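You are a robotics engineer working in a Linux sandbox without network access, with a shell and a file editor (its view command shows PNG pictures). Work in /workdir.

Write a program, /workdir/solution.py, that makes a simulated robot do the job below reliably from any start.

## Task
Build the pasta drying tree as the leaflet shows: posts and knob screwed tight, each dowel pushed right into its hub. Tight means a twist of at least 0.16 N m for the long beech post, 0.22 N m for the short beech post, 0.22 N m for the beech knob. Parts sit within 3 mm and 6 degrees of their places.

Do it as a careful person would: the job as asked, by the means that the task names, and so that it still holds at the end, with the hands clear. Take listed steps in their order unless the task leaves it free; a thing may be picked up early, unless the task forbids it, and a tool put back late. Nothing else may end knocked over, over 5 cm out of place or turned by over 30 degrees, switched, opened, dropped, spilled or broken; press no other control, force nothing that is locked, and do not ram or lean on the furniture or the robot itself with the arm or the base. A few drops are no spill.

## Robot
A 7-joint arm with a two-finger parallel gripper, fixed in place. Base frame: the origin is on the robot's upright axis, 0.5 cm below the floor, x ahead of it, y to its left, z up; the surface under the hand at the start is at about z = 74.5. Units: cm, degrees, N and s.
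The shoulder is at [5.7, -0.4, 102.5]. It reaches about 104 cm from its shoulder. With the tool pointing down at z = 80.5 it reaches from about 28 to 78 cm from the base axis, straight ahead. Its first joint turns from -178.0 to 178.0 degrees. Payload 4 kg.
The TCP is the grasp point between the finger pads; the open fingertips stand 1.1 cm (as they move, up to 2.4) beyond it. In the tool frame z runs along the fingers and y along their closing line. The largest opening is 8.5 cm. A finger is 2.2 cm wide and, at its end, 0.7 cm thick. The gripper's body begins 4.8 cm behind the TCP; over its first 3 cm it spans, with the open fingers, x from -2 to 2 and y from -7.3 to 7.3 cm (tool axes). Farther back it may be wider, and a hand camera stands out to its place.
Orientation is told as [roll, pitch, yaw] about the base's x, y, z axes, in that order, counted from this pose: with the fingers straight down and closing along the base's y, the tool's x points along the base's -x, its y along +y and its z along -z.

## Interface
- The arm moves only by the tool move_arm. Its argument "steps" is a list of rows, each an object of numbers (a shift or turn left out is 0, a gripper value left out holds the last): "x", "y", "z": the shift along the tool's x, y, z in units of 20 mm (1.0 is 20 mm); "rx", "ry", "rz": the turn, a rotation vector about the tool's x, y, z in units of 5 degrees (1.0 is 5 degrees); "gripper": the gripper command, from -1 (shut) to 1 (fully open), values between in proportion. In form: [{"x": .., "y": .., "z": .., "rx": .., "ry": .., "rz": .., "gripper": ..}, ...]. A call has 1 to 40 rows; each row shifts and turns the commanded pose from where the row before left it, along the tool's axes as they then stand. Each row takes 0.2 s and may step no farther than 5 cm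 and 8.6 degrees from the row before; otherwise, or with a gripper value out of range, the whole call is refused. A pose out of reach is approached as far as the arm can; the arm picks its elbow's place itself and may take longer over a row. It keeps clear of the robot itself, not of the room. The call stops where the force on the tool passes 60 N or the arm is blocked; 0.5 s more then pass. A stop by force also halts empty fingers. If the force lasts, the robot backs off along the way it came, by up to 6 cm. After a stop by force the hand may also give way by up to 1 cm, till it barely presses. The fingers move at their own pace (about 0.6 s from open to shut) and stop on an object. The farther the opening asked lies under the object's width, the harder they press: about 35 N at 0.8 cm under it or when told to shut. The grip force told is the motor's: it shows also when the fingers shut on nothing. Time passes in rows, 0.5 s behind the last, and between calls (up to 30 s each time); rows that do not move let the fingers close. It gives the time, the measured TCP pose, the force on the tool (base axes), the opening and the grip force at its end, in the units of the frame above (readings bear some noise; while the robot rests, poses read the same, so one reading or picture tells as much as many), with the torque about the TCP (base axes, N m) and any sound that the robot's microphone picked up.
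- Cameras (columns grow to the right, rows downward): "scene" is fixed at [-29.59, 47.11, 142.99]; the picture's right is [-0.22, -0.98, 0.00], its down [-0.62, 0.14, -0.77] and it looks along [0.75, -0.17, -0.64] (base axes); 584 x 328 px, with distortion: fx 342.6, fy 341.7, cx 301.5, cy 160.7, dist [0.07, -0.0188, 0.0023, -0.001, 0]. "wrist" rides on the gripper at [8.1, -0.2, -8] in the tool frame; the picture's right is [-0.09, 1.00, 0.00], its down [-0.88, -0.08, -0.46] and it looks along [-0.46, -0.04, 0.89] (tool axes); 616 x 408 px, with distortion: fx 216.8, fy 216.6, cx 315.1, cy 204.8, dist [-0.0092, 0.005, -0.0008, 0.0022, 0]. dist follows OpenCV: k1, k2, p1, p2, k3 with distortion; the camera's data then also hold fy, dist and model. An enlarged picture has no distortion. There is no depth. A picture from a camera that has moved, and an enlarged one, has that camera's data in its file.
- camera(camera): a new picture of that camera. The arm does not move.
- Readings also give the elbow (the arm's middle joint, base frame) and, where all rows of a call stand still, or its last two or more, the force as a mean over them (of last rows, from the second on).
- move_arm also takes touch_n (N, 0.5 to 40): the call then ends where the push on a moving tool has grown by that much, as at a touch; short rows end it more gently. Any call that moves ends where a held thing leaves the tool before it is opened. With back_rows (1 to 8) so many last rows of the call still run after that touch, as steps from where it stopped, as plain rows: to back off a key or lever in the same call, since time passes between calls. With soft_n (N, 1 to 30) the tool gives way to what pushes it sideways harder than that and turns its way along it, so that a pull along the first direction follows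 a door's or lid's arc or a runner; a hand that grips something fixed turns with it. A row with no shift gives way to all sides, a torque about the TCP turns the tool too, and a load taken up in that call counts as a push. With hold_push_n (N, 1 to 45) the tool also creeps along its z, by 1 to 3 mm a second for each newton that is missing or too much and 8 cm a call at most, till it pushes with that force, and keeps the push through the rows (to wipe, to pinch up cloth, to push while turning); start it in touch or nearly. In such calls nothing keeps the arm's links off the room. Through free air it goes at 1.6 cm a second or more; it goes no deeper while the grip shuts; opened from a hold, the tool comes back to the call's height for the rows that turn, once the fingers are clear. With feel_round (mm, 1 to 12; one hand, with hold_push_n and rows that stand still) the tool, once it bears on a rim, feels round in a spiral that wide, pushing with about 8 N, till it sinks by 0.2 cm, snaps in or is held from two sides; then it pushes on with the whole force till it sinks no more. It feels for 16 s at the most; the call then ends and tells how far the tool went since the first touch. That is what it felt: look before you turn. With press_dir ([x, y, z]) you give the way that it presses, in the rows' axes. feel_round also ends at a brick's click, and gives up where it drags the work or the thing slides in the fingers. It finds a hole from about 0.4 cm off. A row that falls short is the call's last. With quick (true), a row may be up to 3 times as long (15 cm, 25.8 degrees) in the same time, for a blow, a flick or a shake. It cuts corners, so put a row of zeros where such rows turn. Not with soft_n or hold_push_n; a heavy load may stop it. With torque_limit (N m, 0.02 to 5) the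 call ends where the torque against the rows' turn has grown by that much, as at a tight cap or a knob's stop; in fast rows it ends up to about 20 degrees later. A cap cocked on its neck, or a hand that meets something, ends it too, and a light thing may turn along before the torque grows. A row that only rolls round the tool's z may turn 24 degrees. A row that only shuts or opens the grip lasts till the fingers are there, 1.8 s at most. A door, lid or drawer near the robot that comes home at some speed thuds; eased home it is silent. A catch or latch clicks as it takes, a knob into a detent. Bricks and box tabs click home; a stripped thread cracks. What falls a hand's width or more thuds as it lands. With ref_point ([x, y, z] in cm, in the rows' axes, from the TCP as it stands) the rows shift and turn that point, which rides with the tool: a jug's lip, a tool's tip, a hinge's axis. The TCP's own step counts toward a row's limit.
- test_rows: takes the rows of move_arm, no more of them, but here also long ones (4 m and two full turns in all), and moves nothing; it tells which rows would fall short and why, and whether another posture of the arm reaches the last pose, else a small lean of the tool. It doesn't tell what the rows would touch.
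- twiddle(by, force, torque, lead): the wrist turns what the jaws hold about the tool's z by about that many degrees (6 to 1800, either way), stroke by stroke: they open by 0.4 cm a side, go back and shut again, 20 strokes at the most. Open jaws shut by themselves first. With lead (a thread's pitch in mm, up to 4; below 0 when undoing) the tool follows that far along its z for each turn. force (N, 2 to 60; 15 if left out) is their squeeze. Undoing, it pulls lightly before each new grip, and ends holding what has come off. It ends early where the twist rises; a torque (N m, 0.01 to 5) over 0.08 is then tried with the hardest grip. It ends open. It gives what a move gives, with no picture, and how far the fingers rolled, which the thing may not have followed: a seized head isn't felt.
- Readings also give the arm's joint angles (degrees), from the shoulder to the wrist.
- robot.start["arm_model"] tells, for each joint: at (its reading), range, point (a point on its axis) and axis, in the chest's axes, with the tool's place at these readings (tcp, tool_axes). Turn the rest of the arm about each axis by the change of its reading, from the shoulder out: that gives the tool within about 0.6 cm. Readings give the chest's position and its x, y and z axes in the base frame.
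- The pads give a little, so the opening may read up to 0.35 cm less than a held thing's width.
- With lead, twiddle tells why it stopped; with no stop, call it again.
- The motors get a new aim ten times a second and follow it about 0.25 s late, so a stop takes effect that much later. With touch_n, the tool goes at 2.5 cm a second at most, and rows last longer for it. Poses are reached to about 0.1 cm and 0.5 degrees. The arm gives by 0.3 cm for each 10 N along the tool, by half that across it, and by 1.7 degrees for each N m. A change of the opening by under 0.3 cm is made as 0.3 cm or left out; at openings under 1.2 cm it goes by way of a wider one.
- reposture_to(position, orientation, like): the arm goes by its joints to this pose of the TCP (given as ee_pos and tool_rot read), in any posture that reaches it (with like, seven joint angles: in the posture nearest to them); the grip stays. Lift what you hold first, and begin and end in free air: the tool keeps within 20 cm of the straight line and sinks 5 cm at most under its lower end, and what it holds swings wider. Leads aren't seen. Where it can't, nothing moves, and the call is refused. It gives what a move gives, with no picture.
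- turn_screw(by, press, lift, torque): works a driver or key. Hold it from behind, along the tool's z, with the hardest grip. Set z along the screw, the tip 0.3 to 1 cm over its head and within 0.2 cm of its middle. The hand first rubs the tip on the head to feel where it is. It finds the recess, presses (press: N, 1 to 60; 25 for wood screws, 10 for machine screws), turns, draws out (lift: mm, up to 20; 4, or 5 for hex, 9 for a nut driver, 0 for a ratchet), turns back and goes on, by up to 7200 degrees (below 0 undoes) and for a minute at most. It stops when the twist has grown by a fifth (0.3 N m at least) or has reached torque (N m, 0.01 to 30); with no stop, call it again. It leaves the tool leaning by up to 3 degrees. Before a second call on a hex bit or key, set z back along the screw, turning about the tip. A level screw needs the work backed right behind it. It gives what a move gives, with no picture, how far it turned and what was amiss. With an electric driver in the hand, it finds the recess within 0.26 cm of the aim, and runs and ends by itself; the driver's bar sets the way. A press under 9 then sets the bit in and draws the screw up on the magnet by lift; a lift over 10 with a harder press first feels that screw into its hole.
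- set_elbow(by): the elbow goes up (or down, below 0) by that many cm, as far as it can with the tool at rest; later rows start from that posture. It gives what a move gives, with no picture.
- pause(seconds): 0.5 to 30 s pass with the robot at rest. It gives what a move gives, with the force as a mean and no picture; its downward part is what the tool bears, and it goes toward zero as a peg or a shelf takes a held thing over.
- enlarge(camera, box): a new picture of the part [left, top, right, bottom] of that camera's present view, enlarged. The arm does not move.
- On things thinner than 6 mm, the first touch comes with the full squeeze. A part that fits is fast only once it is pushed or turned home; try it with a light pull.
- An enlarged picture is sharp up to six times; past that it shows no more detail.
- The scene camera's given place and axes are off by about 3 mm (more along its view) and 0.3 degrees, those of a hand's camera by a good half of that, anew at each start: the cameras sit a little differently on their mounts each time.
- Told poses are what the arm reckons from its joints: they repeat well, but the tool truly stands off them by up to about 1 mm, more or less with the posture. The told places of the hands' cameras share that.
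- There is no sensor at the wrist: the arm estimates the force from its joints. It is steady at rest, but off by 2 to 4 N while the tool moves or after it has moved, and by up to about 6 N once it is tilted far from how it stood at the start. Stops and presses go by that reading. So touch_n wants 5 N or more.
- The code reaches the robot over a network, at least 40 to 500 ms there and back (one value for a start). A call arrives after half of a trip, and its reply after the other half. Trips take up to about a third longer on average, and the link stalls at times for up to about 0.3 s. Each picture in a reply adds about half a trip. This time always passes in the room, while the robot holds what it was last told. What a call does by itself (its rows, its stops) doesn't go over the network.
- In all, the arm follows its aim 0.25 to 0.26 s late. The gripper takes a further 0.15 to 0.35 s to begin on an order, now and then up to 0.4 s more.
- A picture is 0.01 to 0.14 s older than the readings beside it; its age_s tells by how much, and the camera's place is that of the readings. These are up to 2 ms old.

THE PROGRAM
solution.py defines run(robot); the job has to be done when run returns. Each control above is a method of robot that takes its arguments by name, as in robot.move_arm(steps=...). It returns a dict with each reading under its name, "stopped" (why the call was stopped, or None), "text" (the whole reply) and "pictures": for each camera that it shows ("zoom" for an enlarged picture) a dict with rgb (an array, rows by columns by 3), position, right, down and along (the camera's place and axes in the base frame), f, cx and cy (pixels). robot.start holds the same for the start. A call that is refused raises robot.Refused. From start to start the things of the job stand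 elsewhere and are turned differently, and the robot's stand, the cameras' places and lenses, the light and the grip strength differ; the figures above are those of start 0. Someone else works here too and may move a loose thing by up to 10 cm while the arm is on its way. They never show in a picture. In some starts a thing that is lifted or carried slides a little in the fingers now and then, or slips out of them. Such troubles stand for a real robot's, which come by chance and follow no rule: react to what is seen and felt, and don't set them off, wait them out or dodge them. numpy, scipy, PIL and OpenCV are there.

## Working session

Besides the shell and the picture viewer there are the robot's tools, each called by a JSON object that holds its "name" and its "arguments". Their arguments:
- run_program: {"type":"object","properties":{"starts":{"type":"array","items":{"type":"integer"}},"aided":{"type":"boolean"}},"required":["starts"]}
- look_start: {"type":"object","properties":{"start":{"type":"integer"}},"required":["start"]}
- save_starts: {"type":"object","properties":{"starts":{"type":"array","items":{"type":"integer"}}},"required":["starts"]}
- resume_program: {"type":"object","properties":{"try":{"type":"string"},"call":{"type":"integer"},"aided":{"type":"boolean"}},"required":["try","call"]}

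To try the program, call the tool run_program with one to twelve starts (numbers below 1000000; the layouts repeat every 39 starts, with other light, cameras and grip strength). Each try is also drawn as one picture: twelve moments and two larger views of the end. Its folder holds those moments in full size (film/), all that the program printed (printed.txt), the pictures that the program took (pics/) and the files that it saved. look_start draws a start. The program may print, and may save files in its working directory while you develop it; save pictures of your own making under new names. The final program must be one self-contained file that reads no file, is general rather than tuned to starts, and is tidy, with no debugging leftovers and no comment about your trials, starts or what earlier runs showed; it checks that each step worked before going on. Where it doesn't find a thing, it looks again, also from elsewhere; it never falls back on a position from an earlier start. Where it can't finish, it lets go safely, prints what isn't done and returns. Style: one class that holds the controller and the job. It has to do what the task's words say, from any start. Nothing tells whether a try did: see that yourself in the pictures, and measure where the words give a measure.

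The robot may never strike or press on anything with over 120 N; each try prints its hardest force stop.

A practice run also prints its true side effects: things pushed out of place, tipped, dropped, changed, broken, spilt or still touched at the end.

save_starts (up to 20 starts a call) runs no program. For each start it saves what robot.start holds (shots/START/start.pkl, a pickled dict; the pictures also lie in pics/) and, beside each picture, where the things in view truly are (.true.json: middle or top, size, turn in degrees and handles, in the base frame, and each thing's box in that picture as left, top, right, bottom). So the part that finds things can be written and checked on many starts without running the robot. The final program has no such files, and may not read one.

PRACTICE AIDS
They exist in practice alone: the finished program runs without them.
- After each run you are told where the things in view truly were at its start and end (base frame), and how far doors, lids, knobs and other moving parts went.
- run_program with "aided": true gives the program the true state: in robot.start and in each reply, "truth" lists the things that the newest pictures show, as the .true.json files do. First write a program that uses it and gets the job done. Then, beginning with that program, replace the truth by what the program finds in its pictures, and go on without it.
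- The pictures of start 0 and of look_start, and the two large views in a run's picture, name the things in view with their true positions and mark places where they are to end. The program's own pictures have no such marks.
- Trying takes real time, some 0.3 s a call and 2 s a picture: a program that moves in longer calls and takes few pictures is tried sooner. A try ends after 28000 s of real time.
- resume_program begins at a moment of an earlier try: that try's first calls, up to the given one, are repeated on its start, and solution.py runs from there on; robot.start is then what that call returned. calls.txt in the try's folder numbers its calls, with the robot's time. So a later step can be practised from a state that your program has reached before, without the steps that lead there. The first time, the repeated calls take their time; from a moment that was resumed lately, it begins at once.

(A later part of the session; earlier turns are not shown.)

```bash
cd /workdir && sed -n 1,330p dev/main.py
```

```text
"""Builds the pasta drying tree.

Every part is a solid of revolution. The hand camera finds the parts by colour in a top-down map
and then places them exactly by fitting their outlines to the colour edges in its pictures.
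Poses are 4 x 4 matrices in the base frame (cm); a part's origin is its foot, its z is its axis.
"""
from types import SimpleNamespace as Record

import cv2
import numpy as np
from numpy.linalg import inv, norm
from scipy import ndimage
from scipy.spatial.transform import Rotation

X, Y, Z = np.eye(3)
HIDDEN, TABLE, GREY, WOOD, RED, GREEN = range(6)


def post_profile(length):
    return [(0, 1.9), (1.6, 1.9), (2.6, 1.3), (length - 1.4, 1.3), (length - 0.6, 1.7), (length, 1.7)]


def rod_profile(length, radius, chamfer):
    return [(0, radius - chamfer), (chamfer, radius), (length - chamfer, radius), (length, radius - chamfer)]


def shape(colour, profile, stud=0.0, holes=0, top_grip=None, side_grips=()):
    """A kind of part at nominal size: (height, radius) corners and the heights at which it is gripped."""
    return Record(colour=colour, profile=np.array([(0, 0), *profile, (profile[-1][0], 0)], float),
                  stud=stud, holes=holes, top_grip=top_grip, side_grips=side_grips)


SHAPES = {
    "base": shape(GREY, rod_profile(2.2, 8.5, 0.15), stud=1.2, top_grip=3.2),
    "green hub": shape(GREEN, rod_profile(2.8, 2.94, 0.1), holes=5, top_grip=1.9, side_grips=[1.6]),
    "red hub": shape(RED, rod_profile(2.8, 2.94, 0.1), holes=6, top_grip=1.9, side_grips=[1.6]),
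    "long post": shape(WOOD, post_profile(12.5), stud=3.8, top_grip=11.7, side_grips=[6.8]),
    "short post": shape(WOOD, post_profile(7.5), stud=3.8, top_grip=6.7, side_grips=[4.35]),
    "long dowel": shape(WOOD, rod_profile(16.5, 0.6, 0.12), side_grips=[5.7, 7.0]),
    "short dowel": shape(WOOD, rod_profile(11.5, 0.6, 0.12), side_grips=[6.9]),
    "knob": shape(WOOD, [(0, 1.4), (1.35, 1.4), (2.15, 1.95), (2.95, 2.1), (3.85, 1.75), (4.25, 1.05), (4.35, 0.6)],
                  top_grip=2.7, side_grips=[2.9]),
}
TRUNK = ("long post", "green hub", "short post", "red hub", "knob")
BRANCHES = (("short dowel", "green hub"), ("long dowel", "red hub"))
HOLE_RADIUS, HOLE_DEPTH, RACK_HEIGHT = 0.7, 1.8, 2.0
THREAD_LEAD, TIGHT = 1.25, 0.33

UPPER_ARM, FOREARM, HAND = 42.08, 31.43, 30.95
REACH = 72.2
MAP_CELL, MAP_CELLS = 0.3, 450
ATTEMPTS = 5


def shift(vector):
    vector = np.asarray(vector, float)
    pose = np.tile(np.eye(4), vector.shape[:-1] + (1, 1))
    pose[..., :3, 3] = vector
    return pose


def turn(axis, degrees=1.0):
    vector = np.multiply.outer(np.asarray(degrees, float), axis)
    pose = shift(np.zeros_like(vector))
    matrices = Rotation.from_rotvec(vector.reshape(-1, 3), degrees=True).as_matrix()
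    pose[..., :3, :3] = matrices.reshape(vector.shape + (3,))
    return pose


def turning(pose):
    """The rotation vector of a pose, in degrees."""
    return Rotation.from_matrix(pose[..., :3, :3]).as_rotvec(degrees=True)


def apply(pose, points):
    if np.ndim(points) == 1:
        return pose[..., :3, :3] @ points + pose[..., :3, 3]
    return points @ pose[..., :3, :3].swapaxes(-1, -2) + pose[..., None, :3, 3]


def unit(vectors):
    return vectors / np.maximum(norm(vectors, axis=-1, keepdims=True), 1e-9)


def bearing(vector):
    return np.degrees(np.arctan2(vector[..., 1], vector[..., 0]))


def excess(value, limit):
    return np.maximum(value - limit, 0)


def fingertip(opening):
    """How far the fingertips stand beyond the TCP."""
    return 2.4 - 1.3 * (max(opening, 0) / 8.5) ** 2.4


def gaps(points, cylinders):
    """Signed distances from points to cylinders given as rows of foot, axis, length and radius."""
    foot, axis, length, radius = cylinders[:, :3], cylinders[:, 3:6], cylinders[:, 6], cylinders[:, 7]
    along = points @ axis.T - (foot * axis).sum(1)
    squared = (points ** 2).sum(-1, keepdims=True) - 2 * points @ foot.T + (foot ** 2).sum(1)
    beside = np.sqrt(excess(squared, along ** 2)) - radius
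    beyond = np.maximum(-along, along - length)
    return np.hypot(excess(beside, 0), excess(beyond, 0)) + np.minimum(np.maximum(beside, beyond), 0)


def paced(poses_at, pace):
    """Rows along a path (a function of 0..1), at most pace cm each, that start and end gently."""
    fine = np.linspace(0, 1, 30)
    poses = poses_at(fine)
    steps = inv(poses[:-1]) @ poses[1:]
    effort = np.cumsum(np.maximum(norm(steps[:, :3, 3], axis=1) / pace, norm(turning(steps), axis=1) / 7) + 1e-6)
    count = int(np.ceil(effort[-1])) + 2
    speed = np.minimum(np.minimum(np.arange(1, count + 1), np.arange(count, 0, -1)), 3)
    return poses_at(np.interp(np.cumsum(speed) / speed.sum() * effort[-1], np.r_[0, effort], fine))


class TreeBuilder:
    """The arm's controller, its vision and the job. A step that goes wrong raises RuntimeError."""

    def __init__(self, robot):
        self.robot = robot
        start = robot.start
        points = np.array(start["arm_model"]["point"])
        self.shoulder = np.array(start["chest position"]) + [*points[0, :2], points[1, 2]]
        self.held = self.in_hand = None
        self.read(start)
        self.aim = self.tool
        self.lens = start["pictures"]["wrist"]
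        self.mount = inv(self.tool) @ self.camera_pose(self.lens)
        self.mount_error = np.eye(4)
        self.neutral = np.array([0.02, -0.03])
        self.scale = 1.0
        self.table = 74.5
        self.ahead = bearing(self.tool[:3, 3] - self.shoulder)
        self.tree = []
        self.loose = []
        self.racks = []
        self.walls = np.empty((0, 8))
        self.ground = None
        self.unscrewed = None

    # ---------------------------------------------------------------- parts

    def profile(self, kind):
        return SHAPES[kind].profile.T * self.scale

    def size(self, kind):
        """Length, radius and stud length."""
        heights, radii = self.profile(kind)
        return heights[-1], radii.max(), SHAPES[kind].stud * self.scale

    def middle(self, part):
        return apply(part.pose, self.size(part.kind)[0] / 2 * Z)

    def mounted(self, kind):
        return next(part for part in self.tree if part.kind == kind)

    def cylinders(self, parts):
        rows = []
        for part in parts:
            length, radius, stud = self.size(part.kind)
            rows.append([*part.pose[:3, 3], *part.pose[:3, 2], length, radius])
            if stud:
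                rows.append([*apply(part.pose, length * Z), *part.pose[:3, 2], stud, 0.4])
        return np.reshape(rows, (-1, 8))

    def balls(self, kind):
        """Spheres (centre, radius) along a part's axis that roughly fill it."""
        length, radius, stud = self.size(kind)
        inset = min(radius, length / 2)
        body = np.linspace(inset, length - inset, int(length / 1.2) + 1)
        return np.array([(0, 0, h, radius) for h in body] + [(0, 0, length + h, 0.4) for h in np.arange(0.5, stud)])

    def lying(self, kind, spot, heading, floor):
        """The pose in which a part rests on its side with its middle over spot."""
        heights, radii = self.profile(kind)
        fine = np.linspace(0, heights[-1], 50)
        balance = np.average(fine, weights=np.interp(fine, heights[1:-1], radii[1:-1]) ** 2)
        tilts = np.radians(np.arange(-15, 15, 0.1))[:, None]
        lifts = (radii * np.cos(tilts) - (heights - balance) * np.sin(tilts)).max(1)
        tilt = tilts[lifts.argmin(), 0]
        level = floor + lifts.min() + (heights[-1] / 2 - balance) * np.sin(tilt)
        return (shift([*spot[:2], level]) @ turn(Z, heading) @ turn(Y, 90 - np.degrees(tilt))
                @ shift(-heights[-1] / 2 * Z))

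    def socket(self, hub, hole, out=0.0):
        """The pose of a dowel that is so far short of home in a hole; its x points up."""
        length, radius, _ = self.size(hub.kind)
        return (hub.pose @ turn(Z, hole * 360 / SHAPES[hub.kind].holes)
                @ shift([radius - HOLE_DEPTH * self.scale + out, 0, length / 2]) @ turn(Y, 90) @ turn(Z, 180))

    # ---------------------------------------------------------------- arm model

    def wrist(self, poses):
        return poses[..., :3, 3] - HAND * poses[..., :3, 2] - self.shoulder

    def joints(self, poses):
        """Joint angles with the elbow straight up."""
        wrist = self.wrist(poses)
        span = norm(wrist, axis=-1)
        elbow = np.arccos(np.clip((span ** 2 - UPPER_ARM ** 2 - FOREARM ** 2) / (2 * UPPER_ARM * FOREARM), -1, 1))
        lift = np.arccos(wrist[..., 2] / span) - np.arctan2(FOREARM * np.sin(elbow), UPPER_ARM + FOREARM * np.cos(elbow))
        swing, lift, elbow = bearing(wrist), np.degrees(lift), np.degrees(elbow)
        hand = turn(Y, -lift - elbow) @ turn(Z, -swing) @ poses
        bend = np.degrees(np.arccos(np.clip(hand[..., 2, 2], -1, 1)))
        return np.stack([swing, lift, 0 * lift, elbow, -bearing(hand[..., :3, 2]), bend, bearing(hand[..., 2, :3])], -1)

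    def pose_at(self, joints):
        swing, lift, _, elbow, twist, bend, roll = joints.T
        return (shift(self.shoulder) @ turn(Z, swing) @ turn(Y, lift) @ shift(UPPER_ARM * Z) @ turn(Y, elbow)
                @ shift(FOREARM * Z) @ turn(Z, -twist) @ turn(Y, bend) @ shift(HAND * Z) @ turn(Z, 180 - roll))

    def strain(self, poses):
        """A cost that is small in easy postures and above 1 where the arm cannot follow."""
        span = norm(self.wrist(poses), axis=-1)
        twist, bend, roll = np.moveaxis(np.abs(self.joints(poses))[..., 4:], -1, 0)
        roll_limit = np.interp(span, [58, 70], [180, 166])
        hard = (4 * excess(span, REACH) + excess(29, span) + excess(bend, 112) / 2 + excess(25, bend) / 4
                + excess(twist, 125) / 10 + excess(roll, roll_limit) / 2)
        return hard + excess(span, 66) / 60 + excess(roll, 90) / 400 + roll / 4000

    def within_reach(self, pose):
        """The pose, drawn level toward the shoulder as far as the arm's length demands."""
        wrist = self.wrist(pose)
        allowed = np.sqrt(max(REACH ** 2 - wrist[2] ** 2, 100))
        return shift(-unit(wrist * [1, 1, 0]) * excess(norm(wrist[:2]), allowed)) @ pose

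    def hand_balls(self, opening):
        """Spheres (centre, radius) in the tool frame that fill the hand and what it holds."""
        half, tip = opening / 2, fingertip(opening)
        side = np.array([(0.75, half + 0.35, tip - 0.35, 0.35), (-0.75, half + 0.35, tip - 0.35, 0.35),
                         (0, half + 0.7, tip - 2, 1), (0, half + 1.2, tip - 3.8, 1.3), (0, half + 1.6, tip - 5.5, 1.7),
                         (0, 3.6 + opening / 5, -6.5, 2), (0, 1.5, -7, 2.2), (5.8, 3.3, -15, 2.2)])
        centre = [(0, 0, -h, 3.8) for h in (11, 13, 15, 18, 21, 24)] + [(0, 0, -28, 4.8), (0, 0, -32, 4.8)]
        fittings = [(8.4, 0, -9.8, 2.3), (5.8, 0, -14.5, 2.4), (-4.1, 0, -9.5, 1.4), (-4.1, 0, -11.5, 1.4)]
        balls = np.vstack([side, side * [1, -1, 1, 1], centre, fittings])
        if self.held:
            load = self.balls(self.held.kind)
            balls = np.vstack([balls, np.column_stack([apply(self.in_hand, load[:, :3]), load[:, 3]])])
        return balls

    def clearances(self, poses, opening, ignore=None):
        """For each pose, the hand's distance from each obstacle."""
        parts = [part for part in self.tree + self.loose if part is not ignore]
        fixtures = [[0, 0, self.table - 50, *Z, 50, 300], [*self.shoulder[:2], 0, *Z, self.shoulder[2] + 6, 11]]
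        obstacles = np.vstack([self.cylinders(parts), fixtures, self.walls])
        balls = self.hand_balls(opening)
        return np.array([(gaps(apply(pose, balls[:, :3]), obstacles) - balls[:, 3:]).min(0) for pose in poses])

    def awkwardness(self, poses, opening, ignore=None):
        """A cost of poses for the arm and for the room round the hand; above 1 they will not do."""
        room = self.clearances(poses, opening, ignore)
        return self.strain(poses) + (5 * excess(0.2, room) + 0.05 * excess(2, room) ** 2).sum(1)

    # ---------------------------------------------------------------- motion

    def read(self, reply):
        pose = shift(reply["ee_pos"])
        pose[:3, :3] = Rotation.from_euler("xyz", reply["tool_rot"], degrees=True).as_matrix()
        self.place_tool(pose @ turn(Y, 180))
        self.angles = np.array(reply["joint angles"])
        self.opening = reply["gripper_width"]
        return reply

    def place_tool(self, pose):
        self.tool = pose
        if self.held:
            self.held.pose = pose @ self.in_hand

    def command(self, name, **arguments):
        """A control that moves the arm by itself, so that the commanded pose has to be read anew."""
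        reply = self.read(getattr(self.robot, name)(**arguments))
        self.aim = self.tool
        return reply

    def follow(self, poses, **options):
        """Moves through the poses, one row each; tells whether the last was reached without a stop."""
        for first in range(0, len(poses), 40):
            chunk = np.array([self.aim, *poses[first:first + 40]])
            steps = inv(chunk[:-1]) @ chunk[1:]
            rows = np.column_stack([steps[:, :3, 3] / 2, turning(steps) / 5]).tolist()
            reply = self.command("move_arm", steps=[dict(zip(("x", "y", "z", "rx", "ry", "rz"), row)) for row in rows],
                                 **options)
            if self.held and (self.opening < 0.4 or "left the tool" in reply["text"]):
                kind, self.held = self.held.kind, None
                raise RuntimeError(f"the {kind} slipped out of the fingers")
            if reply["stopped"] or "out of reach" in reply["text"]:
                return False
            self.aim = chunk[-1]
        return True

    def glide(self, goal, pace=1.5, **options):
        """Moves in a straight line."""
        start, step = self.aim, inv(self.aim) @ goal
        line = paced(lambda s: start @ shift(np.outer(s, step[:3, 3])) @ turn(turning(step), s), pace)
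        return self.follow(line, **options)

    def trim(self, goal):
        """Takes out what the measured pose still lacks of a goal close by."""
        self.aim = self.tool
        self.glide(goal, 0.5)

    def route(self, goal):
        """Rows to the goal that keep clear of everything known, going over or round it where needed."""
        def legs(stops, pace):
            joints = [self.joints(pose) for pose in stops]
            for angles, near in zip(joints, (self.angles, joints[0], joints[3])):
                angles[6] += 360 * np.round((near[6] - angles[6]) / 360)
            return np.concatenate([paced(lambda s: self.pose_at(a + np.outer(s, b - a)), pace)
                                   for a, b in zip(joints, joints[1:]) if np.abs(b - a).max() > 0.2] + [[goal]])

        wanted = np.minimum(self.clearances([self.aim, goal], self.opening).min(0), 2.5) - 0.2
        low, high = max(self.aim[2, 3], goal[2, 3]), self.table + 46
        chance = np.random.default_rng(0)
        best = (np.inf, None)
        for trial in range(80):
            ends = [self.aim, goal]
            if trial:
                level = min(low + 4 * (trial - 1), high) if trial < 10 else low + chance.random() * (high - low)
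                spread = 0 if trial < 10 else 7
                ends = [self.within_reach(shift([*chance.normal(0, spread, 2), level - end[2, 3]]) @ end) for end in ends]
            stops = [self.aim, *ends, goal]
            poses = legs(stops, 2.0)
            lack = (excess(wanted, self.clearances(poses, self.opening)).max()
                    + excess(self.joints(poses)[:, 5].max(), 116) / 10)
            best = min(best, (lack, stops), key=lambda option: option[0])
            if lack < 0.01 * trial + 0.01:
                break
```

```bash
cd /workdir && sed -n 330,700p dev/main.py
```

```text
                break
        if best[0] > 1.8:
            raise RuntimeError("there is no clear way for the arm")
        return legs(best[1], 3.5)

    def travel(self, goal):
        if abs(self.angles[2]) > 35 and abs(self.angles[6]) < 130:
            self.command("set_elbow", by=20)
        if not self.follow(self.route(self.within_reach(goal))):
            raise RuntimeError("the arm was stopped on its way")
        drift = inv(self.aim) @ self.tool
        self.aim = self.aim @ shift(0.7 * drift[:3, 3]) @ turn(turning(drift), 0.5)

    def grip(self, opening):
        self.read(self.robot.move_arm(steps=[{"gripper": float(np.clip(opening / 4.25 - 1, -1, 1))}]))

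    def let_go(self, opening):
        part, self.held = self.held, None
        self.grip(opening)
        return part

    def back_off(self, distance):
        self.glide(self.within_reach(self.aim @ shift(-distance * Z)))

    # ---------------------------------------------------------------- pictures

    @staticmethod
    def camera_pose(picture):
        pose = shift(picture["position"])
        axes = np.column_stack([picture["right"], picture["down"], picture["along"]])
        pose[:3, :3] = Rotation.from_matrix(axes).as_matrix()
        return pose

    def picture(self, centre=None, radius=None):
        """A view from the hand camera with its pixels sorted by colour, enlarged round centre if given."""
        frame = np.array(self.lens["rgb"].shape[1::-1], float)
        half, spot = frame / 2, frame / 2
        if centre is not None:
            ray = apply(inv(self.tool @ self.mount @ self.mount_error), centre)
            span = self.lens["f"] * radius * norm(ray) / ray[2] ** 2
            half = half * np.clip(span / half[1], 1 / 6, 1)
            spot = np.clip(ray[:2] / ray[2] * self.lens["f"] + [self.lens["cx"], self.lens["cy"]], half, frame - half)
        box = np.clip([spot - half, spot + half], 0, frame).ravel().tolist()
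        return self.view(self.robot.enlarge(camera="wrist", box=box)["pictures"]["zoom"])

    def view(self, picture):
        view = Record(pose=self.camera_pose(picture), f=picture["f"], centre=np.array([picture["cx"], picture["cy"]]),
                      rgb=cv2.GaussianBlur(picture["rgb"].astype(np.float32), (0, 0), 0.7))
        self.place_tool(view.pose @ inv(self.mount))
        view.tint = np.log((view.rgb[..., ::2] + 8) / (view.rgb[..., 1:2] + 8))
        red, blue = np.moveaxis(view.tint - self.neutral, -1, 0)
        hue, strength = np.degrees(np.arctan2(blue, red)) % 360, np.hypot(red, blue)
        labels = np.select([strength < 0.11, (hue > 75) & (hue < 168), (hue >= 168) & (hue < 255),
                            red > np.where(blue > -0.1, 0.2 - 1.8 * blue, 0.34 - 0.42 * blue)],
                           [GREY, TABLE, GREEN, RED], WOOD)
        colourless = (strength < 0.13) | (strength * view.rgb.max(2) < 12)
        view.labels = np.where(self.hand_mask(view) & colourless, HIDDEN, labels).astype(np.uint8)
        return view

    def hand_mask(self, view):
        """The pixels that may show the fingers or the palm."""
        half, tip = self.opening / 2, fingertip(self.opening)
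        slabs = [[(1.4, half - 0.3, half + 1.1, tip + 0.4), (1.5, half - 0.3, half + 2, tip - 4)],
                 [(2.3, half - 0.3, half + 3.2, tip - 3.4), (2.3, 0.3, 7.3, -7)],
                 [(2.4, -4, 4, -4.8), (3.5, -4, 4, -7.5)]]
        mask = np.zeros(view.rgb.shape[:2], np.uint8)
        for slab in slabs:
            for side in (1, -1):
                corners = np.array([(x, side * y, z) for wide, *ys, z in slab for x in (wide, -wide) for y in ys])
                pixels = self.project(view, apply(self.tool, corners))
                cv2.fillConvexPoly(mask, cv2.convexHull(pixels.astype(np.int32)), 1)
        return mask > 0

    def eye(self, view):
        return (view.pose @ self.mount_error)[:3, 3]

    def project(self, view, points):
        rays = apply(inv(view.pose @ self.mount_error), points)
        return (rays[..., :2] / np.maximum(rays[..., 2:], 0.5) * view.f + view.centre).astype(np.float32)

    def labels_at(self, view, points):
        return cv2.remap(view.labels, self.project(view, points), None, cv2.INTER_NEAREST, borderValue=HIDDEN)

    def colours_at(self, view, points):
        return cv2.remap(view.rgb, self.project(view, points), None, cv2.INTER_LINEAR, borderMode=cv2.BORDER_REPLICATE)

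    # ---------------------------------------------------------------- outline fitting

    def outline(self, part, eye, spacing):
        """Points on a part's visible contour and hole rims, with the directions that lead off its colour."""
        heights, radii = self.profile(part.kind)
        local_eye = apply(inv(part.pose), eye)
        lengths = np.hypot(np.diff(heights), np.diff(radii))
        outward, upward = np.diff(heights) / lengths, -np.diff(radii) / lengths
        facing = outward * radii[1:] - upward * (local_eye[2] - heights[1:])
        limb = np.arccos(np.clip(facing / np.maximum(outward * norm(local_eye[:2]), 1e-6), -1, 1))
        # The contour runs up each face at its limb angle and round each rim to the next face's angle.
        knots = [np.repeat(heights, 2)[1:-1], np.repeat(radii, 2)[1:-1], *np.repeat([limb, outward, upward], 2, 1)]
        runs = np.zeros(len(knots[0]))
        runs[1::2], runs[2::2] = lengths * (np.sin(limb) > 1e-3), radii[1:-1] * np.abs(np.diff(limb))
        marks = np.cumsum(runs + 1e-9)
        stations = np.arange(spacing / 2, marks[-1], spacing) + [[0], [1e-4]]
        height, radius, angle, out, up = (np.tile(np.interp(stations, marks, knot), 2) for knot in knots)
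        angle = angle * np.repeat([1, -1], stations.shape[1]) + np.radians(bearing(local_eye))
        spoke = np.stack([np.cos(angle), np.sin(angle), 0 * angle], -1)
        points, onward = spoke * radius[..., None] + height[..., None] * Z
        normals = unit(np.cross(points - local_eye, onward - points))
        normals *= np.sign((normals * (spoke * out[..., None] + up[..., None] * Z)[0]).sum(1))[:, None]
        probes = (points + 0.06 * normals)[:, None] + unit(points - local_eye)[:, None] * np.arange(-9, 9, 0.3)[:, None]
        girth = np.interp(probes[..., 2], heights[1:-1], radii[1:-1], left=0, right=0)
        free = (norm(probes[..., :2], axis=-1) >= girth).all(1)
        points, normals = points[free], normals[free]
        for hole in range(part.holes):
            frame = turn(Z, hole * 360 / part.holes) @ shift(heights[-1] / 2 * Z)
            if unit(apply(inv(frame), local_eye) - radii.max() * X)[0] > 0.35:
                angle = np.linspace(0, 2 * np.pi, 48, endpoint=False)
                across, above = HOLE_RADIUS * self.scale * np.array([np.cos(angle), np.sin(angle)])
                rim = apply(frame, np.column_stack([np.sqrt(radii.max() ** 2 - across ** 2), across, above]))
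                inward = unit(np.cross(np.roll(rim, -1, 0) - np.roll(rim, 1, 0), rim - local_eye))
                points, normals = np.vstack([points, rim]), np.vstack([normals, inward])
        points, normals = apply(part.pose, points), normals @ part.pose[:3, :3].T
        seen = self.in_sight(points, eye, part)
        return points[seen], normals[seen]

    def in_sight(self, points, eye, owner):
        """Which points are hidden neither by the tree nor by the part in the hand."""
        others = self.cylinders([part for part in [*self.tree[1:], self.held] if part and part is not owner])
        probes = points[:, None] + unit(eye - points)[:, None] * np.geomspace(0.4, 25, 30)[:, None]
        return (gaps(probes, others) > 0).all((1, 2))

    def edges(self, part, view, reach):
        """Looks up to reach cm to both sides of the outline for the edge of the part's colour."""
        eye = self.eye(view)
        pixel = norm(self.middle(part) - eye) / view.f
        points, normals = self.outline(part, eye, max(1.2 * pixel, self.size(part.kind)[1] / 30, 0.1))
        if not len(points):
            points, normals = np.array([eye + Z]), np.array([X])
        reach = max(reach, 2 * pixel)
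        step = max(pixel / 2, reach / 30)
        count = int(reach / step) + 6
        offsets = np.arange(-count, count + 1) * step
        probes = points[:, None] + normals[:, None] * offsets[:, None]
        labels = self.labels_at(view, probes)
        own = labels == SHAPES[part.kind].colour
        window = np.r_[np.full(5, 0.2), np.zeros(6)]
        passage = (ndimage.correlate1d(1.0 * own, window, mode="nearest")
                   * ndimage.correlate1d(1.0 * (~own & (labels != HIDDEN)), window[::-1], mode="nearest"))
        passage = ndimage.maximum_filter1d(passage * (passage > 0.6), 5) * (np.abs(offsets) <= reach)
        colours = self.colours_at(view, probes)
        slope = norm(ndimage.gaussian_filter1d(colours - 0.7 * colours.mean(2, keepdims=True), 1, 1, order=1), axis=2)
        merit = passage * slope / (1 + (offsets / reach) ** 2)
        found = merit.max(1) > 0
        seen = found | (labels[:, count - 4:count + 5] != HIDDEN).all(1)
        return Record(points=points, normals=normals, misses=offsets[merit.argmax(1)], found=found, seen=seen, pixel=pixel)

    def fit(self, part, views, reach, slack, basis=None, calibrate=False):
        """Moves the part's pose till its outline lies on the edges, and tells how well it then agrees.

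        slack holds the expected errors along (cm) and about (degrees) the axes of basis.
        With calibrate, the parts' common scale and the camera's place on its mount are fitted too.
        """
        basis = shift(self.middle(part)) if basis is None else basis
        slack = np.r_[slack, np.multiply(calibrate, [0.05, 0.15, 0.15, 0.25, 0.17, 0.17, 0.17])]
        total = np.zeros(13)

        def leverage(points, normals, frame):
            moments = np.radians(np.cross(points - frame[:3, 3], normals))
            return np.hstack([normals @ frame[:3, :3], moments @ frame[:3, :3]])

        for narrowing in (1, 1, 0.6, 0.35, 0.2, 0.1):
            width = max(reach * narrowing, 0.1)
            rows = []
            for view in views:
                edge = self.edges(part, view, width)
                points, normals = edge.points[edge.found], edge.normals[edge.found]
                noise = (0.015 + 0.4 * edge.pixel) * np.sqrt(max(len(points) / (4 if calibrate else 20), 1))
                rows.append(np.column_stack([
                    leverage(points, normals, basis), (normals * (points - part.pose[:3, 3])).sum(1),
                    -leverage(points, normals, view.pose @ self.mount_error), edge.misses[edge.found],
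                    np.tile([noise, max(width / 3, 0.7 * edge.pixel)], (len(points), 1))]))
            rows = np.vstack(rows)
            slopes, (misses, noise, tolerance) = rows[:, :13] * slack, rows[:, 13:].T
            step = np.zeros(13)
            for _ in range(4):
                weights = 1 / (noise * (1 + ((misses - slopes @ step) / tolerance) ** 2)) ** 2
                trust = 1 / (1 + ((total + step) / 2) ** 2)
                step = np.linalg.solve(slopes.T * weights @ slopes + np.diag(trust),
                                       slopes.T * weights @ misses - trust * total)
            total += step
            step = step * slack
            part.pose = basis @ shift(step[:3]) @ turn(step[3:6]) @ inv(basis) @ part.pose
            self.scale *= 1 + step[6]
            self.mount_error = self.mount_error @ shift(step[7:10]) @ turn(step[10:])
        return self.agreement(part, views)

    def agreement(self, part, views):
        """From 0 to 1, how much of the outline in sight lies on edges; the part's two ends count extra."""
        edges = [self.edges(part, view, 0.15) for view in views]
        hits = np.concatenate([(e.found * np.exp(-(e.misses / (0.06 + 1.2 * e.pixel)) ** 2))[e.seen] for e in edges])
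        lengthwise = np.concatenate([e.normals[e.seen] for e in edges]) @ part.pose[:3, 2]
        if len(hits) < 15:
            return 0.0
        ends = [hits[end].mean() for end in (lengthwise > 0.6, lengthwise < -0.6) if end.sum() > 2]
        return 0.75 * hits.mean() + 0.25 * min(ends + [hits.mean()])

    # ---------------------------------------------------------------- finding things

    def chart(self, views):
        """A top-down map of the work area: for each colour, its share of the views of each cell."""
        centre = apply(shift(self.shoulder) @ turn(Z, self.ahead), 50 * X)
        corner = np.r_[centre[:2] - MAP_CELL * MAP_CELLS / 2, self.table + RACK_HEIGHT * self.scale]
        cells = corner + MAP_CELL * np.dstack([*np.indices((MAP_CELLS,) * 2), np.zeros((MAP_CELLS,) * 2)])
        shares = np.zeros((6, MAP_CELLS, MAP_CELLS), np.float32)
        for view in views:
            steepness = unit(self.eye(view) - cells)[..., 2] ** 6
            shares += (self.labels_at(view, cells) == np.arange(6)[:, None, None]) * steepness
        shares[HIDDEN] = 1e-5
        return Record(cells=cells, shares=shares / shares.sum(0))

    def sightings(self, kind, chart, upright):
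        """Poses at which the map shows a patch of the part's colour and shape, the likeliest first."""
        heights, radii = self.profile(kind)
        backdrop = chart.shares[TABLE].copy()
        if self.tree and kind != "base":
            backdrop += chart.shares[GREY] * (gaps(chart.cells, self.cylinders(self.tree[:1]))[..., 0] < 1)
        own = chart.shares[SHAPES[kind].colour]
        half = int((max(heights[-1] / 2, radii.max()) + 3) / MAP_CELL)
        u, v = np.mgrid[-half:half + 1, -half:half + 1] * MAP_CELL
        headings = [0] if upright else np.arange(0, 180, 180 / int(2 * heights[-1] + 4))
        scores = []
        for angle in np.radians(headings):
            along, across = u * np.cos(angle) + v * np.sin(angle), v * np.cos(angle) - u * np.sin(angle)
            girth = np.interp(along + heights[-1] / 2, heights[1:-1], radii[1:-1], left=-1, right=-1)
            body = np.hypot(u, v) < radii.max() if upright else np.abs(across) < girth
            distance = ndimage.distance_transform_edt(~body) * MAP_CELL - radii.max() / 8
            ring = (distance > 0.25) & (distance < 1.2)
            scores.append(cv2.filter2D(own, -1, body / body.sum()) * cv2.filter2D(backdrop, -1, ring / ring.sum()))
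        best, heading = np.max(scores, 0), np.take(headings, np.argmax(scores, 0))
        peaks = np.argwhere((best > 0.25) & (best == ndimage.maximum_filter(best, 9)))
        peaks = sorted(map(tuple, peaks), key=lambda peak: -best[peak])[:30 if "dowel" in kind else 4]
        if upright:
            return [shift([*chart.cells[peak][:2], self.table]) for peak in peaks]
        floor = self.table + (RACK_HEIGHT * self.scale - radii.max() if "dowel" in kind else 0)
        return [self.lying(kind, chart.cells[peak], heading[peak] + flip, floor)
                for peak in peaks for flip in ((0,) if np.allclose(radii, radii[::-1]) else (0, 180))]

    def likeness(self, part, views):
        """From 0 to 1, whether a post has its stud where it should, and a dowel is not a rack's notched rail."""
        length, _, stud = self.size(part.kind)
        if stud:
            line = apply(part.pose, np.outer(np.linspace(0.4, 0.9, 8) * stud + length, Z))[None]
            return 1 - 0.25 * np.mean([self.labels_at(view, line) == TABLE for view in views])
        if "dowel" in part.kind:
            line = apply(part.pose, np.outer(np.linspace(0.1, 0.9, 40) * length, Z))[None]
            evenness = []
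            for view in views:
                shades = self.colours_at(view, line).sum(2)[self.labels_at(view, line) != HIDDEN]
                if len(shades) > 20:
                    evenness.append(np.percentile(shades, 15) / np.percentile(shades, 85))
            return np.interp(max(evenness, default=0), [0.65, 0.85], [0.5, 1])
        return 1.0

    def find_parts(self, chart, views):
        """Finds all the parts that are neither in the tree nor in the hand."""
        known = self.tree + [self.held] * bool(self.held)
        candidates = []
        for kind in list(SHAPES)[1:]:
            if self.missing(kind, known):
                for upright in (False,) if "dowel" in kind else (False, True):
                    for pose in self.sightings(kind, chart, upright):
                        resting, propped = (Record(kind=kind, pose=pose, holes=0) for _ in range(2))
                        merit = self.fit(resting, views, 0.9, [0.5, 0.5, 0.05, 0, 0, 5]) * self.likeness(resting, views)
                        candidates.append((merit, resting))
                        if 0.2 < merit < 0.7:
                            tilt = 0 if upright else 5
                            merit = self.fit(propped, views, 1.2, [0.5, 0.5, 1, tilt, tilt, 5])
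                            candidates.append((merit * self.likeness(propped, views) - 0.07, propped))
        found = []
        for merit, part in sorted(candidates, key=lambda candidate: -candidate[0]):
            core = apply(part.pose, self.balls(part.kind)[:, :3])
            overlap = (gaps(core, self.cylinders(known + found)) < 0.3).any(1).mean()
            sunk = core[:, 2].min() < self.table
            if merit > 0.45 and overlap < 0.3 and not sunk and self.missing(part.kind, known + found):
                part.merit = merit
                found.append(part)
        return found

    @staticmethod
    def missing(kind, parts):
        wanted = {dowel: SHAPES[hub].holes for dowel, hub in BRANCHES}.get(kind, 1)
        return wanted - sum(part.kind == kind for part in parts)

    def find_base(self, chart, views, calibrate=False):
        before = self.scale, self.mount_error
        for pose in self.sightings("base", chart, True):
            base = Record(kind="base", pose=pose, holes=0)
            if self.fit(base, views, 2.0, [1, 1, 0.7 * calibrate, 0, 0, 0], calibrate=calibrate) > 0.45:
                if abs(self.scale - 1) < 0.2:
                    return base
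            self.scale, self.mount_error = before
        return None

    def map_room(self, chart):
        """Notes where the table top is, and takes its far borders for walls."""
        blue = ndimage.binary_opening(chart.shares[TABLE] > 0.5, iterations=3)
        near_blue = ndimage.distance_transform_edt(~blue) * MAP_CELL < 11
        inland = ndimage.distance_transform_edt(near_blue) * MAP_CELL - 11
        self.ground = Record(cells=chart.cells[::5, ::5].reshape(-1, 3), inland=inland[::5, ::5].ravel())
        walls = []
        for heading in self.ahead + np.arange(-70, 70, 2.5):
            ray = apply(shift(self.shoulder) @ turn(Z, heading), np.outer(np.arange(30, 100, 0.5), X))
            index = ((ray - chart.cells[0, 0])[:, :2] / MAP_CELL).T
            depth = ndimage.map_coordinates(inland, index, order=0)
            seen = ndimage.map_coordinates(chart.shares[HIDDEN], index, order=0, cval=1) < 0.5
            beyond = seen & (depth < -1) & (np.maximum.accumulate(depth) > 8)
            if beyond.any():
                walls.append([*ray[beyond.argmax(), :2], 0, *Z, 200, 0])
        self.walls = np.reshape(walls, (-1, 8))

    def lookout(self, heading):
        lean = np.degrees(np.arcsin(-self.mount[0, 2])) - 7
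        return (shift([*self.shoulder[:2], self.table + 41]) @ turn(Z, heading) @ shift(54 * X)
                @ turn(Y, -lean) @ turn(X, 180))

    def scan(self, offset=0):
        """Three views from high above the table."""
        headings = self.ahead + offset + np.array([-26, 0, 26])
        if bearing(self.aim[:3, 3] - self.shoulder) > self.ahead:
            headings = headings[::-1]
        views = []
        for heading in headings:
            self.travel(self.lookout(heading))
            views.append(self.picture())
        return views

    def take_stock(self, views):
        chart = self.chart(views)
        self.map_room(chart)
        self.loose = self.find_parts(chart, views)
        self.racks += [Record(kind=part.kind, pose=part.pose) for part in self.loose if "dowel" in part.kind]
```

```bash
cd /workdir && cat dev/t1.py && cat dev/c1.py && cat dev/libB.py && ls runs | tail -30 && cat dev/out.sh dev/tile.py
```

```text
import sys,glob,pickle,time
exec(open('dev/main.py').read())
np.set_printoptions(precision=2,suppress=True,linewidth=200)
PAL=np.array([[0,0,0],[200,90,30],[190,190,190],[60,160,230],[0,0,220],[0,170,0]],np.uint8)
def draw(b,v,parts,lab=False):
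    im=PAL[v.labels] if lab else v.rgb[...,::-1].clip(0,255).astype(np.uint8).copy()
    for p in parts:
        e=b.edges(p,v,.15)
        for (x,y),f,s in zip(b.project(v,e.points),e.found,e.seen):
            if 0<=x<im.shape[1]-1 and 0<=y<im.shape[0]-1: im[int(y+.5),int(x+.5)]=(0,255,0) if f else (0,0,255) if s else (255,0,255)
    return im
if __name__=='__main__':
  ims=[]
  for f in sorted(glob.glob('runs/01[89]*/c1.pkl')):
    k=f.split('/')[1].split('start')[1]
    if sys.argv[1:] and k not in sys.argv[1:]: continue
    st,log=pickle.load(open(f,'rb'));b=TreeBuilder(Record(start=st));t0=time.time()
    P=lambda tag:[b.view(r['pictures']['zoom']) for t,r,_ in log if t==tag]
    tr=st['truth']+[t for _,r,_ in log for t in r['truth']];tb=[t for t in tr if 'base' in t['name']][0]
    v=P('first');base=b.find_base(b.chart(v),v,True)
    if base is None: print(k,'no base in first');b.ahead=bearing(tb['centre']-b.shoulder);v=P('survey');base=b.find_base(b.chart(v),v,True)
    b.ahead=bearing(base.pose[:3,3]-b.shoulder)
    b.fit(base,P('survey'),1.5,[1,1,1,0,0,0],calibrate=True)
    v=P('survey')[2];pts=apply(base.pose,np.array([[(x,y,2.2) for x in range(-5,6)] for y in range(-5,6)],float));c=b.colours_at(v,pts).reshape(-1,3);c=c[c.max(1)<=max(245,np.percentile(c.max(1),15))]
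    b.neutral=np.median(np.log((c[:,::2]+8)/(c[:,1:2]+8)),0)
    b.mount_error=np.eye(4);sv=P('survey');cal=P('cal');a=b.fit(base,sv+cal,1,[1,1,1,0,0,0],calibrate=True);b.table=base.pose[2,3];b.tree=[base]
    print(k,'base %.2f'%a,base.pose[:3,3]-[*tb['centre'][:2],tb['foot_top_z'][0]],'S %.3f/%.3f'%(b.scale,tb['size'][0]/17),b.mount_error[:3,3],turning(b.mount_error),b.neutral)
    b.take_stock(sv);o=[]
    for p in sorted(b.loose,key=lambda p:p.kind):
        L,_,stud=b.size(p.kind);c=apply(p.pose,(L+stud)/2*Z)
        ts=[t for t in tr if t['name'].replace(' beech','')==p.kind]
        d=min((norm(c-t['centre']) for t in ts),default=-1)
        o.append('%s %.2f%s'%(''.join(w[0] for w in p.kind.split()),p.merit,' !%.1f'%d if d>.3 else '' if d>=0 else ' up%.1f'%p.pose[2,2]))
    print('   ',len(b.loose),'|'.join(o),'%.0fs'%(time.time()-t0))
    if sys.argv[1:]: ims.append(np.hstack([draw(b,sv[2],b.loose+[base])[:408],draw(b,sv[2],[],1)[:408],draw(b,cal[0],b.loose+[base])[:408]]))
  if ims: cv2.imwrite('view/a.png',np.vstack(ims))
import pickle, time
from types import SimpleNamespace as Record
import cv2, numpy as np
from numpy.linalg import inv, norm
from scipy.spatial.transform import Rotation
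np.set_printoptions(precision=2, suppress=True, linewidth=200)
X, Y, UP = np.eye(3)
def shift(v):
    T=np.eye(4); T[:3,3]=v; return T
def turn(axis,deg):
    T=np.eye(4); T[:3,:3]=Rotation.from_rotvec(np.multiply(axis,deg),degrees=True).as_matrix(); return T
DOWN=turn(X,180)
class B:
    def __init__(s,robot):
        s.robot=robot; st=robot.start; m=st['arm_model']
        s.shoulder=np.array(st['chest position'])+[m['point'][0][0],m['point'][0][1],m['point'][1][2]]
        s.u,s.f,s.h=42.08,31.43,30.95
        s.note(st); s.log=[]
    def note(s,r):
        s.r=r; T=shift(r['ee_pos']); T[:3,:3]=Rotation.from_euler('xyz',r['tool_rot'],degrees=True).as_matrix(); s.tool=T@turn(Y,180)
        return r
    def joints(s,T):
        w=T[:3,3]-s.h*T[:3,2]-s.shoulder; d=norm(w)
        e=np.arccos(np.clip((d*d-s.u**2-s.f**2)/(2*s.u*s.f),-1,1))
        l=np.arccos(w[2]/d)-np.arctan2(s.f*np.sin(e),s.u+s.f*np.cos(e)); a=np.arctan2(w[1],w[0])
        j=(Rotation.from_euler('ZY',[a,l+e]).inv()*Rotation.from_matrix((T@turn(UP,180))[:3,:3])).as_euler('ZYZ')
        return np.degrees([a,l,0,e,-j[0],j[1],-j[2]])
    def fk(s,q):
        return shift(s.shoulder)@turn(UP,q[0])@turn(Y,q[1])@shift(s.u*UP)@turn(Y,q[3])@shift(s.f*UP)@turn(UP,-q[4])@turn(Y,q[5])@shift(s.h*UP)@turn(UP,180-q[6])
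    def travel(s,G):
        q0=s.joints(s.tool); q1=s.joints(G)
        n=int(max(abs(q1-q0).max()/4.5,norm(G[:3,3]-s.tool[:3,3])/2.5))+3
        P=[s.fk(q0+(q1-q0)*(1-np.cos(t))/2) for t in np.linspace(0,np.pi,n+1)]
        rows=[]
        for a,b in zip(P,P[1:]):
            D=inv(a)@b; rows.append(dict(zip(('x','y','z','rx','ry','rz'),map(float,(*D[:3,3]/2,*Rotation.from_matrix(D[:3,:3]).as_rotvec(degrees=True)/5)))))
        for i in range(0,len(rows),40): s.note(s.robot.move_arm(steps=rows[i:i+40]))
        s.show(G)
    def show(s,G): print(s.r['clock'],'err',s.tool[:3,3]-G[:3,3],Rotation.from_matrix((inv(G)@s.tool)[:3,:3]).as_rotvec(degrees=True),'q',np.round(s.r['joint angles']),s.joints(G).round(),s.r['stopped'])
    def pic(s,tag,box=None):
        r=s.robot.enlarge(camera='wrist',box=box or [0,0,616,408]); s.log.append((tag,r,s.r)); 
def run(robot):
    b=B(robot); t0=time.time()
    base=np.array([t for t in robot.start['truth'] if t['name']=='marble base'][0]['centre']); d=base-b.shoulder
    az=np.degrees(np.arctan2(d[1],d[0]))
    view=lambda a:shift([*b.shoulder[:2],115])@turn(UP,a)@shift(54*X)@turn(Y,-15)@DOWN
    d0=b.tool[:3,3]-b.shoulder; a0=np.degrees(np.arctan2(d0[1],d0[0]))
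    G=view(a0)
    b.note(robot.reposture_to(position=G[:3,3].tolist(),orientation=Rotation.from_matrix((G@turn(Y,180))[:3,:3]).as_euler('xyz',degrees=True).tolist(),like=b.joints(G).tolist())); b.show(G)
    b.pic('first'); print(list(b.log[0][1]),b.log[0][1]['text'][:300])
    b.log.append(('cam',robot.camera(camera='wrist'),b.r))
    for a in ((-30,30,0) if a0<az else (30,-30,0)):
        b.travel(view(az+a)); b.pic('survey')
    r=min(norm(d[:2]),66)
    for spin in (-110,0,110):
        b.travel(shift([*b.shoulder[:2],94])@turn(UP,az)@shift(r*X)@turn(UP,spin)@DOWN); b.pic('cal',[128,60,488,300])
    b.note(robot.set_elbow(by=20)); b.show(b.tool); print(b.r['text'][-300:])
    pickle.dump((robot.start,b.log),open('c1.pkl','wb')); print('real',time.time()-t0)
    print('\n'*2600)
import pickle, time
from types import SimpleNamespace as Record
import cv2, numpy as np
from numpy.linalg import inv, norm
from scipy.spatial.transform import Rotation
np.set_printoptions(precision=2, suppress=True, linewidth=200)
X, Y, UP = np.eye(3)
def shift(v):
    T=np.eye(4); T[:3,3]=v; return T
def turn(axis,deg):
    T=np.eye(4); T[:3,:3]=Rotation.from_rotvec(np.multiply(axis,deg),degrees=True).as_matrix(); return T
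DOWN=turn(X,180)
class B:
    def __init__(s,robot):
        s.robot=robot; st=robot.start; m=st['arm_model']
        s.shoulder=np.array(st['chest position'])+[m['point'][0][0],m['point'][0][1],m['point'][1][2]]
        s.u,s.f,s.h=42.08,31.43,30.95
        s.note(st); s.log=[]
    def note(s,r):
        s.r=r; T=shift(r['ee_pos']); T[:3,:3]=Rotation.from_euler('xyz',r['tool_rot'],degrees=True).as_matrix(); s.tool=T@turn(Y,180)
        return r
    def joints(s,T):
        w=T[:3,3]-s.h*T[:3,2]-s.shoulder; d=norm(w)
        e=np.arccos(np.clip((d*d-s.u**2-s.f**2)/(2*s.u*s.f),-1,1))
        l=np.arccos(w[2]/d)-np.arctan2(s.f*np.sin(e),s.u+s.f*np.cos(e)); a=np.arctan2(w[1],w[0])
        j=(Rotation.from_euler('ZY',[a,l+e]).inv()*Rotation.from_matrix((T@turn(UP,180))[:3,:3])).as_euler('ZYZ')
        return np.degrees([a,l,0,e,-j[0],j[1],-j[2]])
    def fk(s,q):
        return shift(s.shoulder)@turn(UP,q[0])@turn(Y,q[1])@shift(s.u*UP)@turn(Y,q[3])@shift(s.f*UP)@turn(UP,-q[4])@turn(Y,q[5])@shift(s.h*UP)@turn(UP,180-q[6])
    def travel(s,G):
        q0=s.joints(s.tool); q1=s.joints(G)
        n=int(max(abs(q1-q0).max()/4.5,norm(G[:3,3]-s.tool[:3,3])/2.5))+3
        P=[s.fk(q0+(q1-q0)*(1-np.cos(t))/2) for t in np.linspace(0,np.pi,n+1)]
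        rows=[]
        for a,b in zip(P,P[1:]):
            D=inv(a)@b; rows.append(dict(zip(('x','y','z','rx','ry','rz'),map(float,(*D[:3,3]/2,*Rotation.from_matrix(D[:3,:3]).as_rotvec(degrees=True)/5)))))
        for i in range(0,len(rows),40): s.note(s.robot.move_arm(steps=rows[i:i+40]))
        s.show(G)
    def show(s,G): print(s.r['clock'],'err',s.tool[:3,3]-G[:3,3],Rotation.from_matrix((inv(G)@s.tool)[:3,:3]).as_rotvec(degrees=True),'q',np.round(s.r['joint angles']),s.joints(G).round(),s.r['stopped'])
    def pic(s,tag,box=None):
        r=s.robot.enlarge(camera='wrist',box=box or [0,0,616,408]); s.log.append((tag,r,s.r)); 
002_start1
004_start5
005_start5
006_start5
007_start5
008_start5
009_start5
010_start5
011_start5
012_start5
013_start5
014_start5
015_start5
016_start5
018_start0
019_start1
019_start12
019_start14
019_start18
019_start2
019_start24
019_start3
019_start30
019_start33
019_start4
019_start47
019_start7
020_start5
date; D=$(ls -d /workdir/runs/* | tail -1); echo $D; grep . $D/printed.txt | sed "s/; the commanded pose.*//; s/\['mean force/[mean/" | cut -c1-${1:-230}
import sys, cv2, numpy as np
# tile.py out cols scale files...
out,cols,sc=sys.argv[1],int(sys.argv[2]),float(sys.argv[3])
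ims=[]
for f in sys.argv[4:]:
    im=cv2.imread(f)
    im=cv2.resize(im,None,fx=sc,fy=sc,interpolation=cv2.INTER_CUBIC if sc>1 else cv2.INTER_AREA)
    cv2.putText(im,f.split('/')[-1][:-4],(3,12),0,0.45,(0,255,255),1)
    ims.append(im)
h=max(i.shape[0] for i in ims); w=max(i.shape[1] for i in ims)
ims=[cv2.copyMakeBorder(i,0,h-i.shape[0],0,w-i.shape[1],0) for i in ims]
while len(ims)%cols: ims.append(np.zeros_like(ims[0]))
cv2.imwrite(out,np.vstack([np.hstack(ims[i:i+cols]) for i in range(0,len(ims),cols)]))
```

```bash
cd /workdir && cat dev/e9.py && cat shots/5/pics/000_scene.true.json | head -c 2500; ls shots/5/pics
```

```text
def run(robot):
    a=Arm(robot); a.cams(); S=0.959; Z=73.97
    a.show=lambda t='':None
    def tr(tag):
        r=a.cam('scene'); h=a.thing('red hub',r)[0]
        d=min(a.thing('long dowel',r),key=lambda t:np.linalg.norm(H+9*o-t['centre']))
        print(tag,'depth %.2f'%(10.73-np.linalg.norm(np.subtract(d['centre'],h['centre']))),'tilt',h['tilt'],d['tilt'],'hub moved %.1f'%((H-h['centre'])@o),'F',(a.F@frame(UP,o)).round(1),'M',(np.array(a.last['moment'])@frame(UP,o)),a.thing('marble base',r)[0]['centre'])
    def about(P,Q,shift=0,**kw):
        n=max(1,int(np.ceil(np.degrees(np.linalg.norm(Rot.from_matrix(Q).as_rotvec()))/kw.get('ang',8))))
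        q=Rot.from_rotvec(Rot.from_matrix(Q).as_rotvec()/n).as_matrix(); poses=[]; p,R=a.cp,a.cR
        for i in range(n):
            p=P+q@(p-P)+shift/n; P=P+shift/n; R=q@R; poses.append((p,R))
        a.take(robot.move_arm(steps=a.rows(poses,ang=8.5))); a.cp,a.cR=p,R

    for k,(c,az,amp,rate) in enumerate((((37.5,-32.7),-87,20,8),((36.8,-35.7),-27,30,4))):
        r=a.cam('scene'); h=a.thing('red hub',r)[0]; H=np.array(h['centre']); H[2]=99.37
        az=az+(h['yaw']-az+30)%60-30
        c=min(a.thing('long dowel',r),key=lambda t:np.linalg.norm(np.subtract(t['centre'][:2],c)))['centre']
        u=heading(-12); R=frame(-UP,u); off=1.0; g=np.array(c)-off*u
        a.go(g+33*UP,R,grip=2.4); a.go(g+4*UP); a.go(g+1.0*UP,step=1); a.grip(0)
        a.go(g+4*UP,step=1)
        a.go(g+36*UP,step=2)
        o=heading(az); R=frame(-UP,o)
        p=H+o*(2.83+7.9-off)+1.1*UP
        a.go(p+1*o+10*UP,R); a.go(p+1*o,R,step=2); 
        a.go(p+0.2*o,step=0.5); tr('start')
        a.go(p-0.9*o,step=0.1); tr('in')
        for ang in [amp]+[-2*amp,2*amp]*4+[-amp]:
            r=a.cam('scene'); m=(H-a.thing('red hub',r)[0]['centre'])@o
            about(a.cp+1.0*a.cR[:,2],turn(o,ang),-o*max(0.45-m,0),ang=rate); tr('tw %d'%ang)
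        r=a.cam('scene'); m=(H-a.thing('red hub',r)[0]['centre'])@o
        a.go(a.cp+m*o,step=0.1); tr('back')
        a.grip(3); tr('open')
        a.go(a.cp+10*UP)
    tail()
{"time_s": 0.0, "things": [{"name": "marble base", "centre": [52.0, -4.9, 75.7], "size": [16.3, 16.3, 3.3], "yaw": -88.0, "tilt": 0, "foot_top_z": [74.0, 77.3], "box": [271, 138, 323, 175]}, {"name": "green hub", "centre": [42.7, -15.9, 75.4], "size": [5.6, 5.6, 2.7], "yaw": -150.0, "tilt": 0, "foot_top_z": [74.0, 76.7], "box": [299, 176, 319, 196]}, {"name": "short dowel", "centre": [48.7, 37.5, 75.9], "size": [1.2, 1.2, 11.0], "yaw": -77.0, "tilt": 90, "foot_top_z": [75.3, 76.6], "box": [186, 105, 207, 123]}, {"name": "short dowel", "centre": [49.5, 34.3, 75.9], "size": [1.2, 1.2, 11.0], "yaw": -77.0, "tilt": 90, "foot_top_z": [75.3, 76.6], "box": [195, 107, 215, 125]}, {"name": "short dowel", "centre": [50.2, 31.3, 75.9], "size": [1.2, 1.2, 11.0], "yaw": -77.0, "tilt": 90, "foot_top_z": [75.3, 76.6], "box": [202, 109, 222, 127]}, {"name": "short dowel", "centre": [50.9, 28.4, 75.9], "size": [1.2, 1.2, 11.0], "yaw": -77.0, "tilt": 90, "foot_top_z": [75.3, 76.6], "box": [209, 111, 230, 129]}, {"name": "short dowel", "centre": [51.6, 25.4, 75.9], "size": [1.2, 1.2, 11.0], "yaw": -77.0, "tilt": 90, "foot_top_z": [75.3, 76.6], "box": [217, 113, 237, 131]}, {"name": "red hub", "centre": [30.7, 13.4, 75.4], "size": [5.6, 5.7, 2.7], "yaw": 98.0, "tilt": 0, "foot_top_z": [74.0, 76.7], "box": [196, 159, 216, 178]}, {"name": "long dowel", "centre": [37.5, -32.7, 75.9], "size": [1.2, 1.2, 15.8], "yaw": -102.0, "tilt": 90, "foot_top_z": [75.3, 76.6], "box": [327, 207, 372, 242]}, {"name": "long dowel", "centre": [36.8, -35.7, 75.9], "size": [1.2, 1.2, 15.8], "yaw": -102.0, "tilt": 90, "foot_top_z": [75.3,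 76.6], "box": [337, 213, 382, 251]}, {"name": "long dowel", "centre": [36.2, -38.7, 75.9], "size": [1.2, 1.2, 15.8], "yaw": -102.0, "tilt": 90, "foot_top_z": [75.3, 76.6], "box": [346, 221, 392, 260]}, {"name": "long dowel", "centre": [35.5, -41.7, 75.9], "size": [1.2, 1.2, 15.8], "yaw": -102.0, "tilt": 90, "foot_top_z": [75.3, 76.6], "box": [356, 228, 402, 269]}, {"name": "long dowel", "centre": [34.9, -44.7, 75.9], "size": [1.2, 1.2, 15.8], "yaw": -102.0, "tilt": 90, "foot_top_z": [75.3, 76.6], "box": [366, 235, 413, 278]}, {"name": "long dowel", "centre": [34.2, -47.9, 75.9], "size": [1.2, 1.2, 15.8], "yaw": -102.0, "tilt": 90, "foot_top_z": [75.3, 76.6], "box": [378, 243, 424, 288]}, {"name": "long beech post", "centre": [53.6, -24.5, 75.7], "size": [3.6, 3.6, 15.6], "yaw": -20.0, "tilt": 91, "foot_top_z": [73.8, 77.7], "box": [329, 166, 375, 192]}, {"name": "s000_scene.json
000_scene.png
000_scene.true.json
000_wrist.json
000_wrist.png
000_wrist.true.json
```

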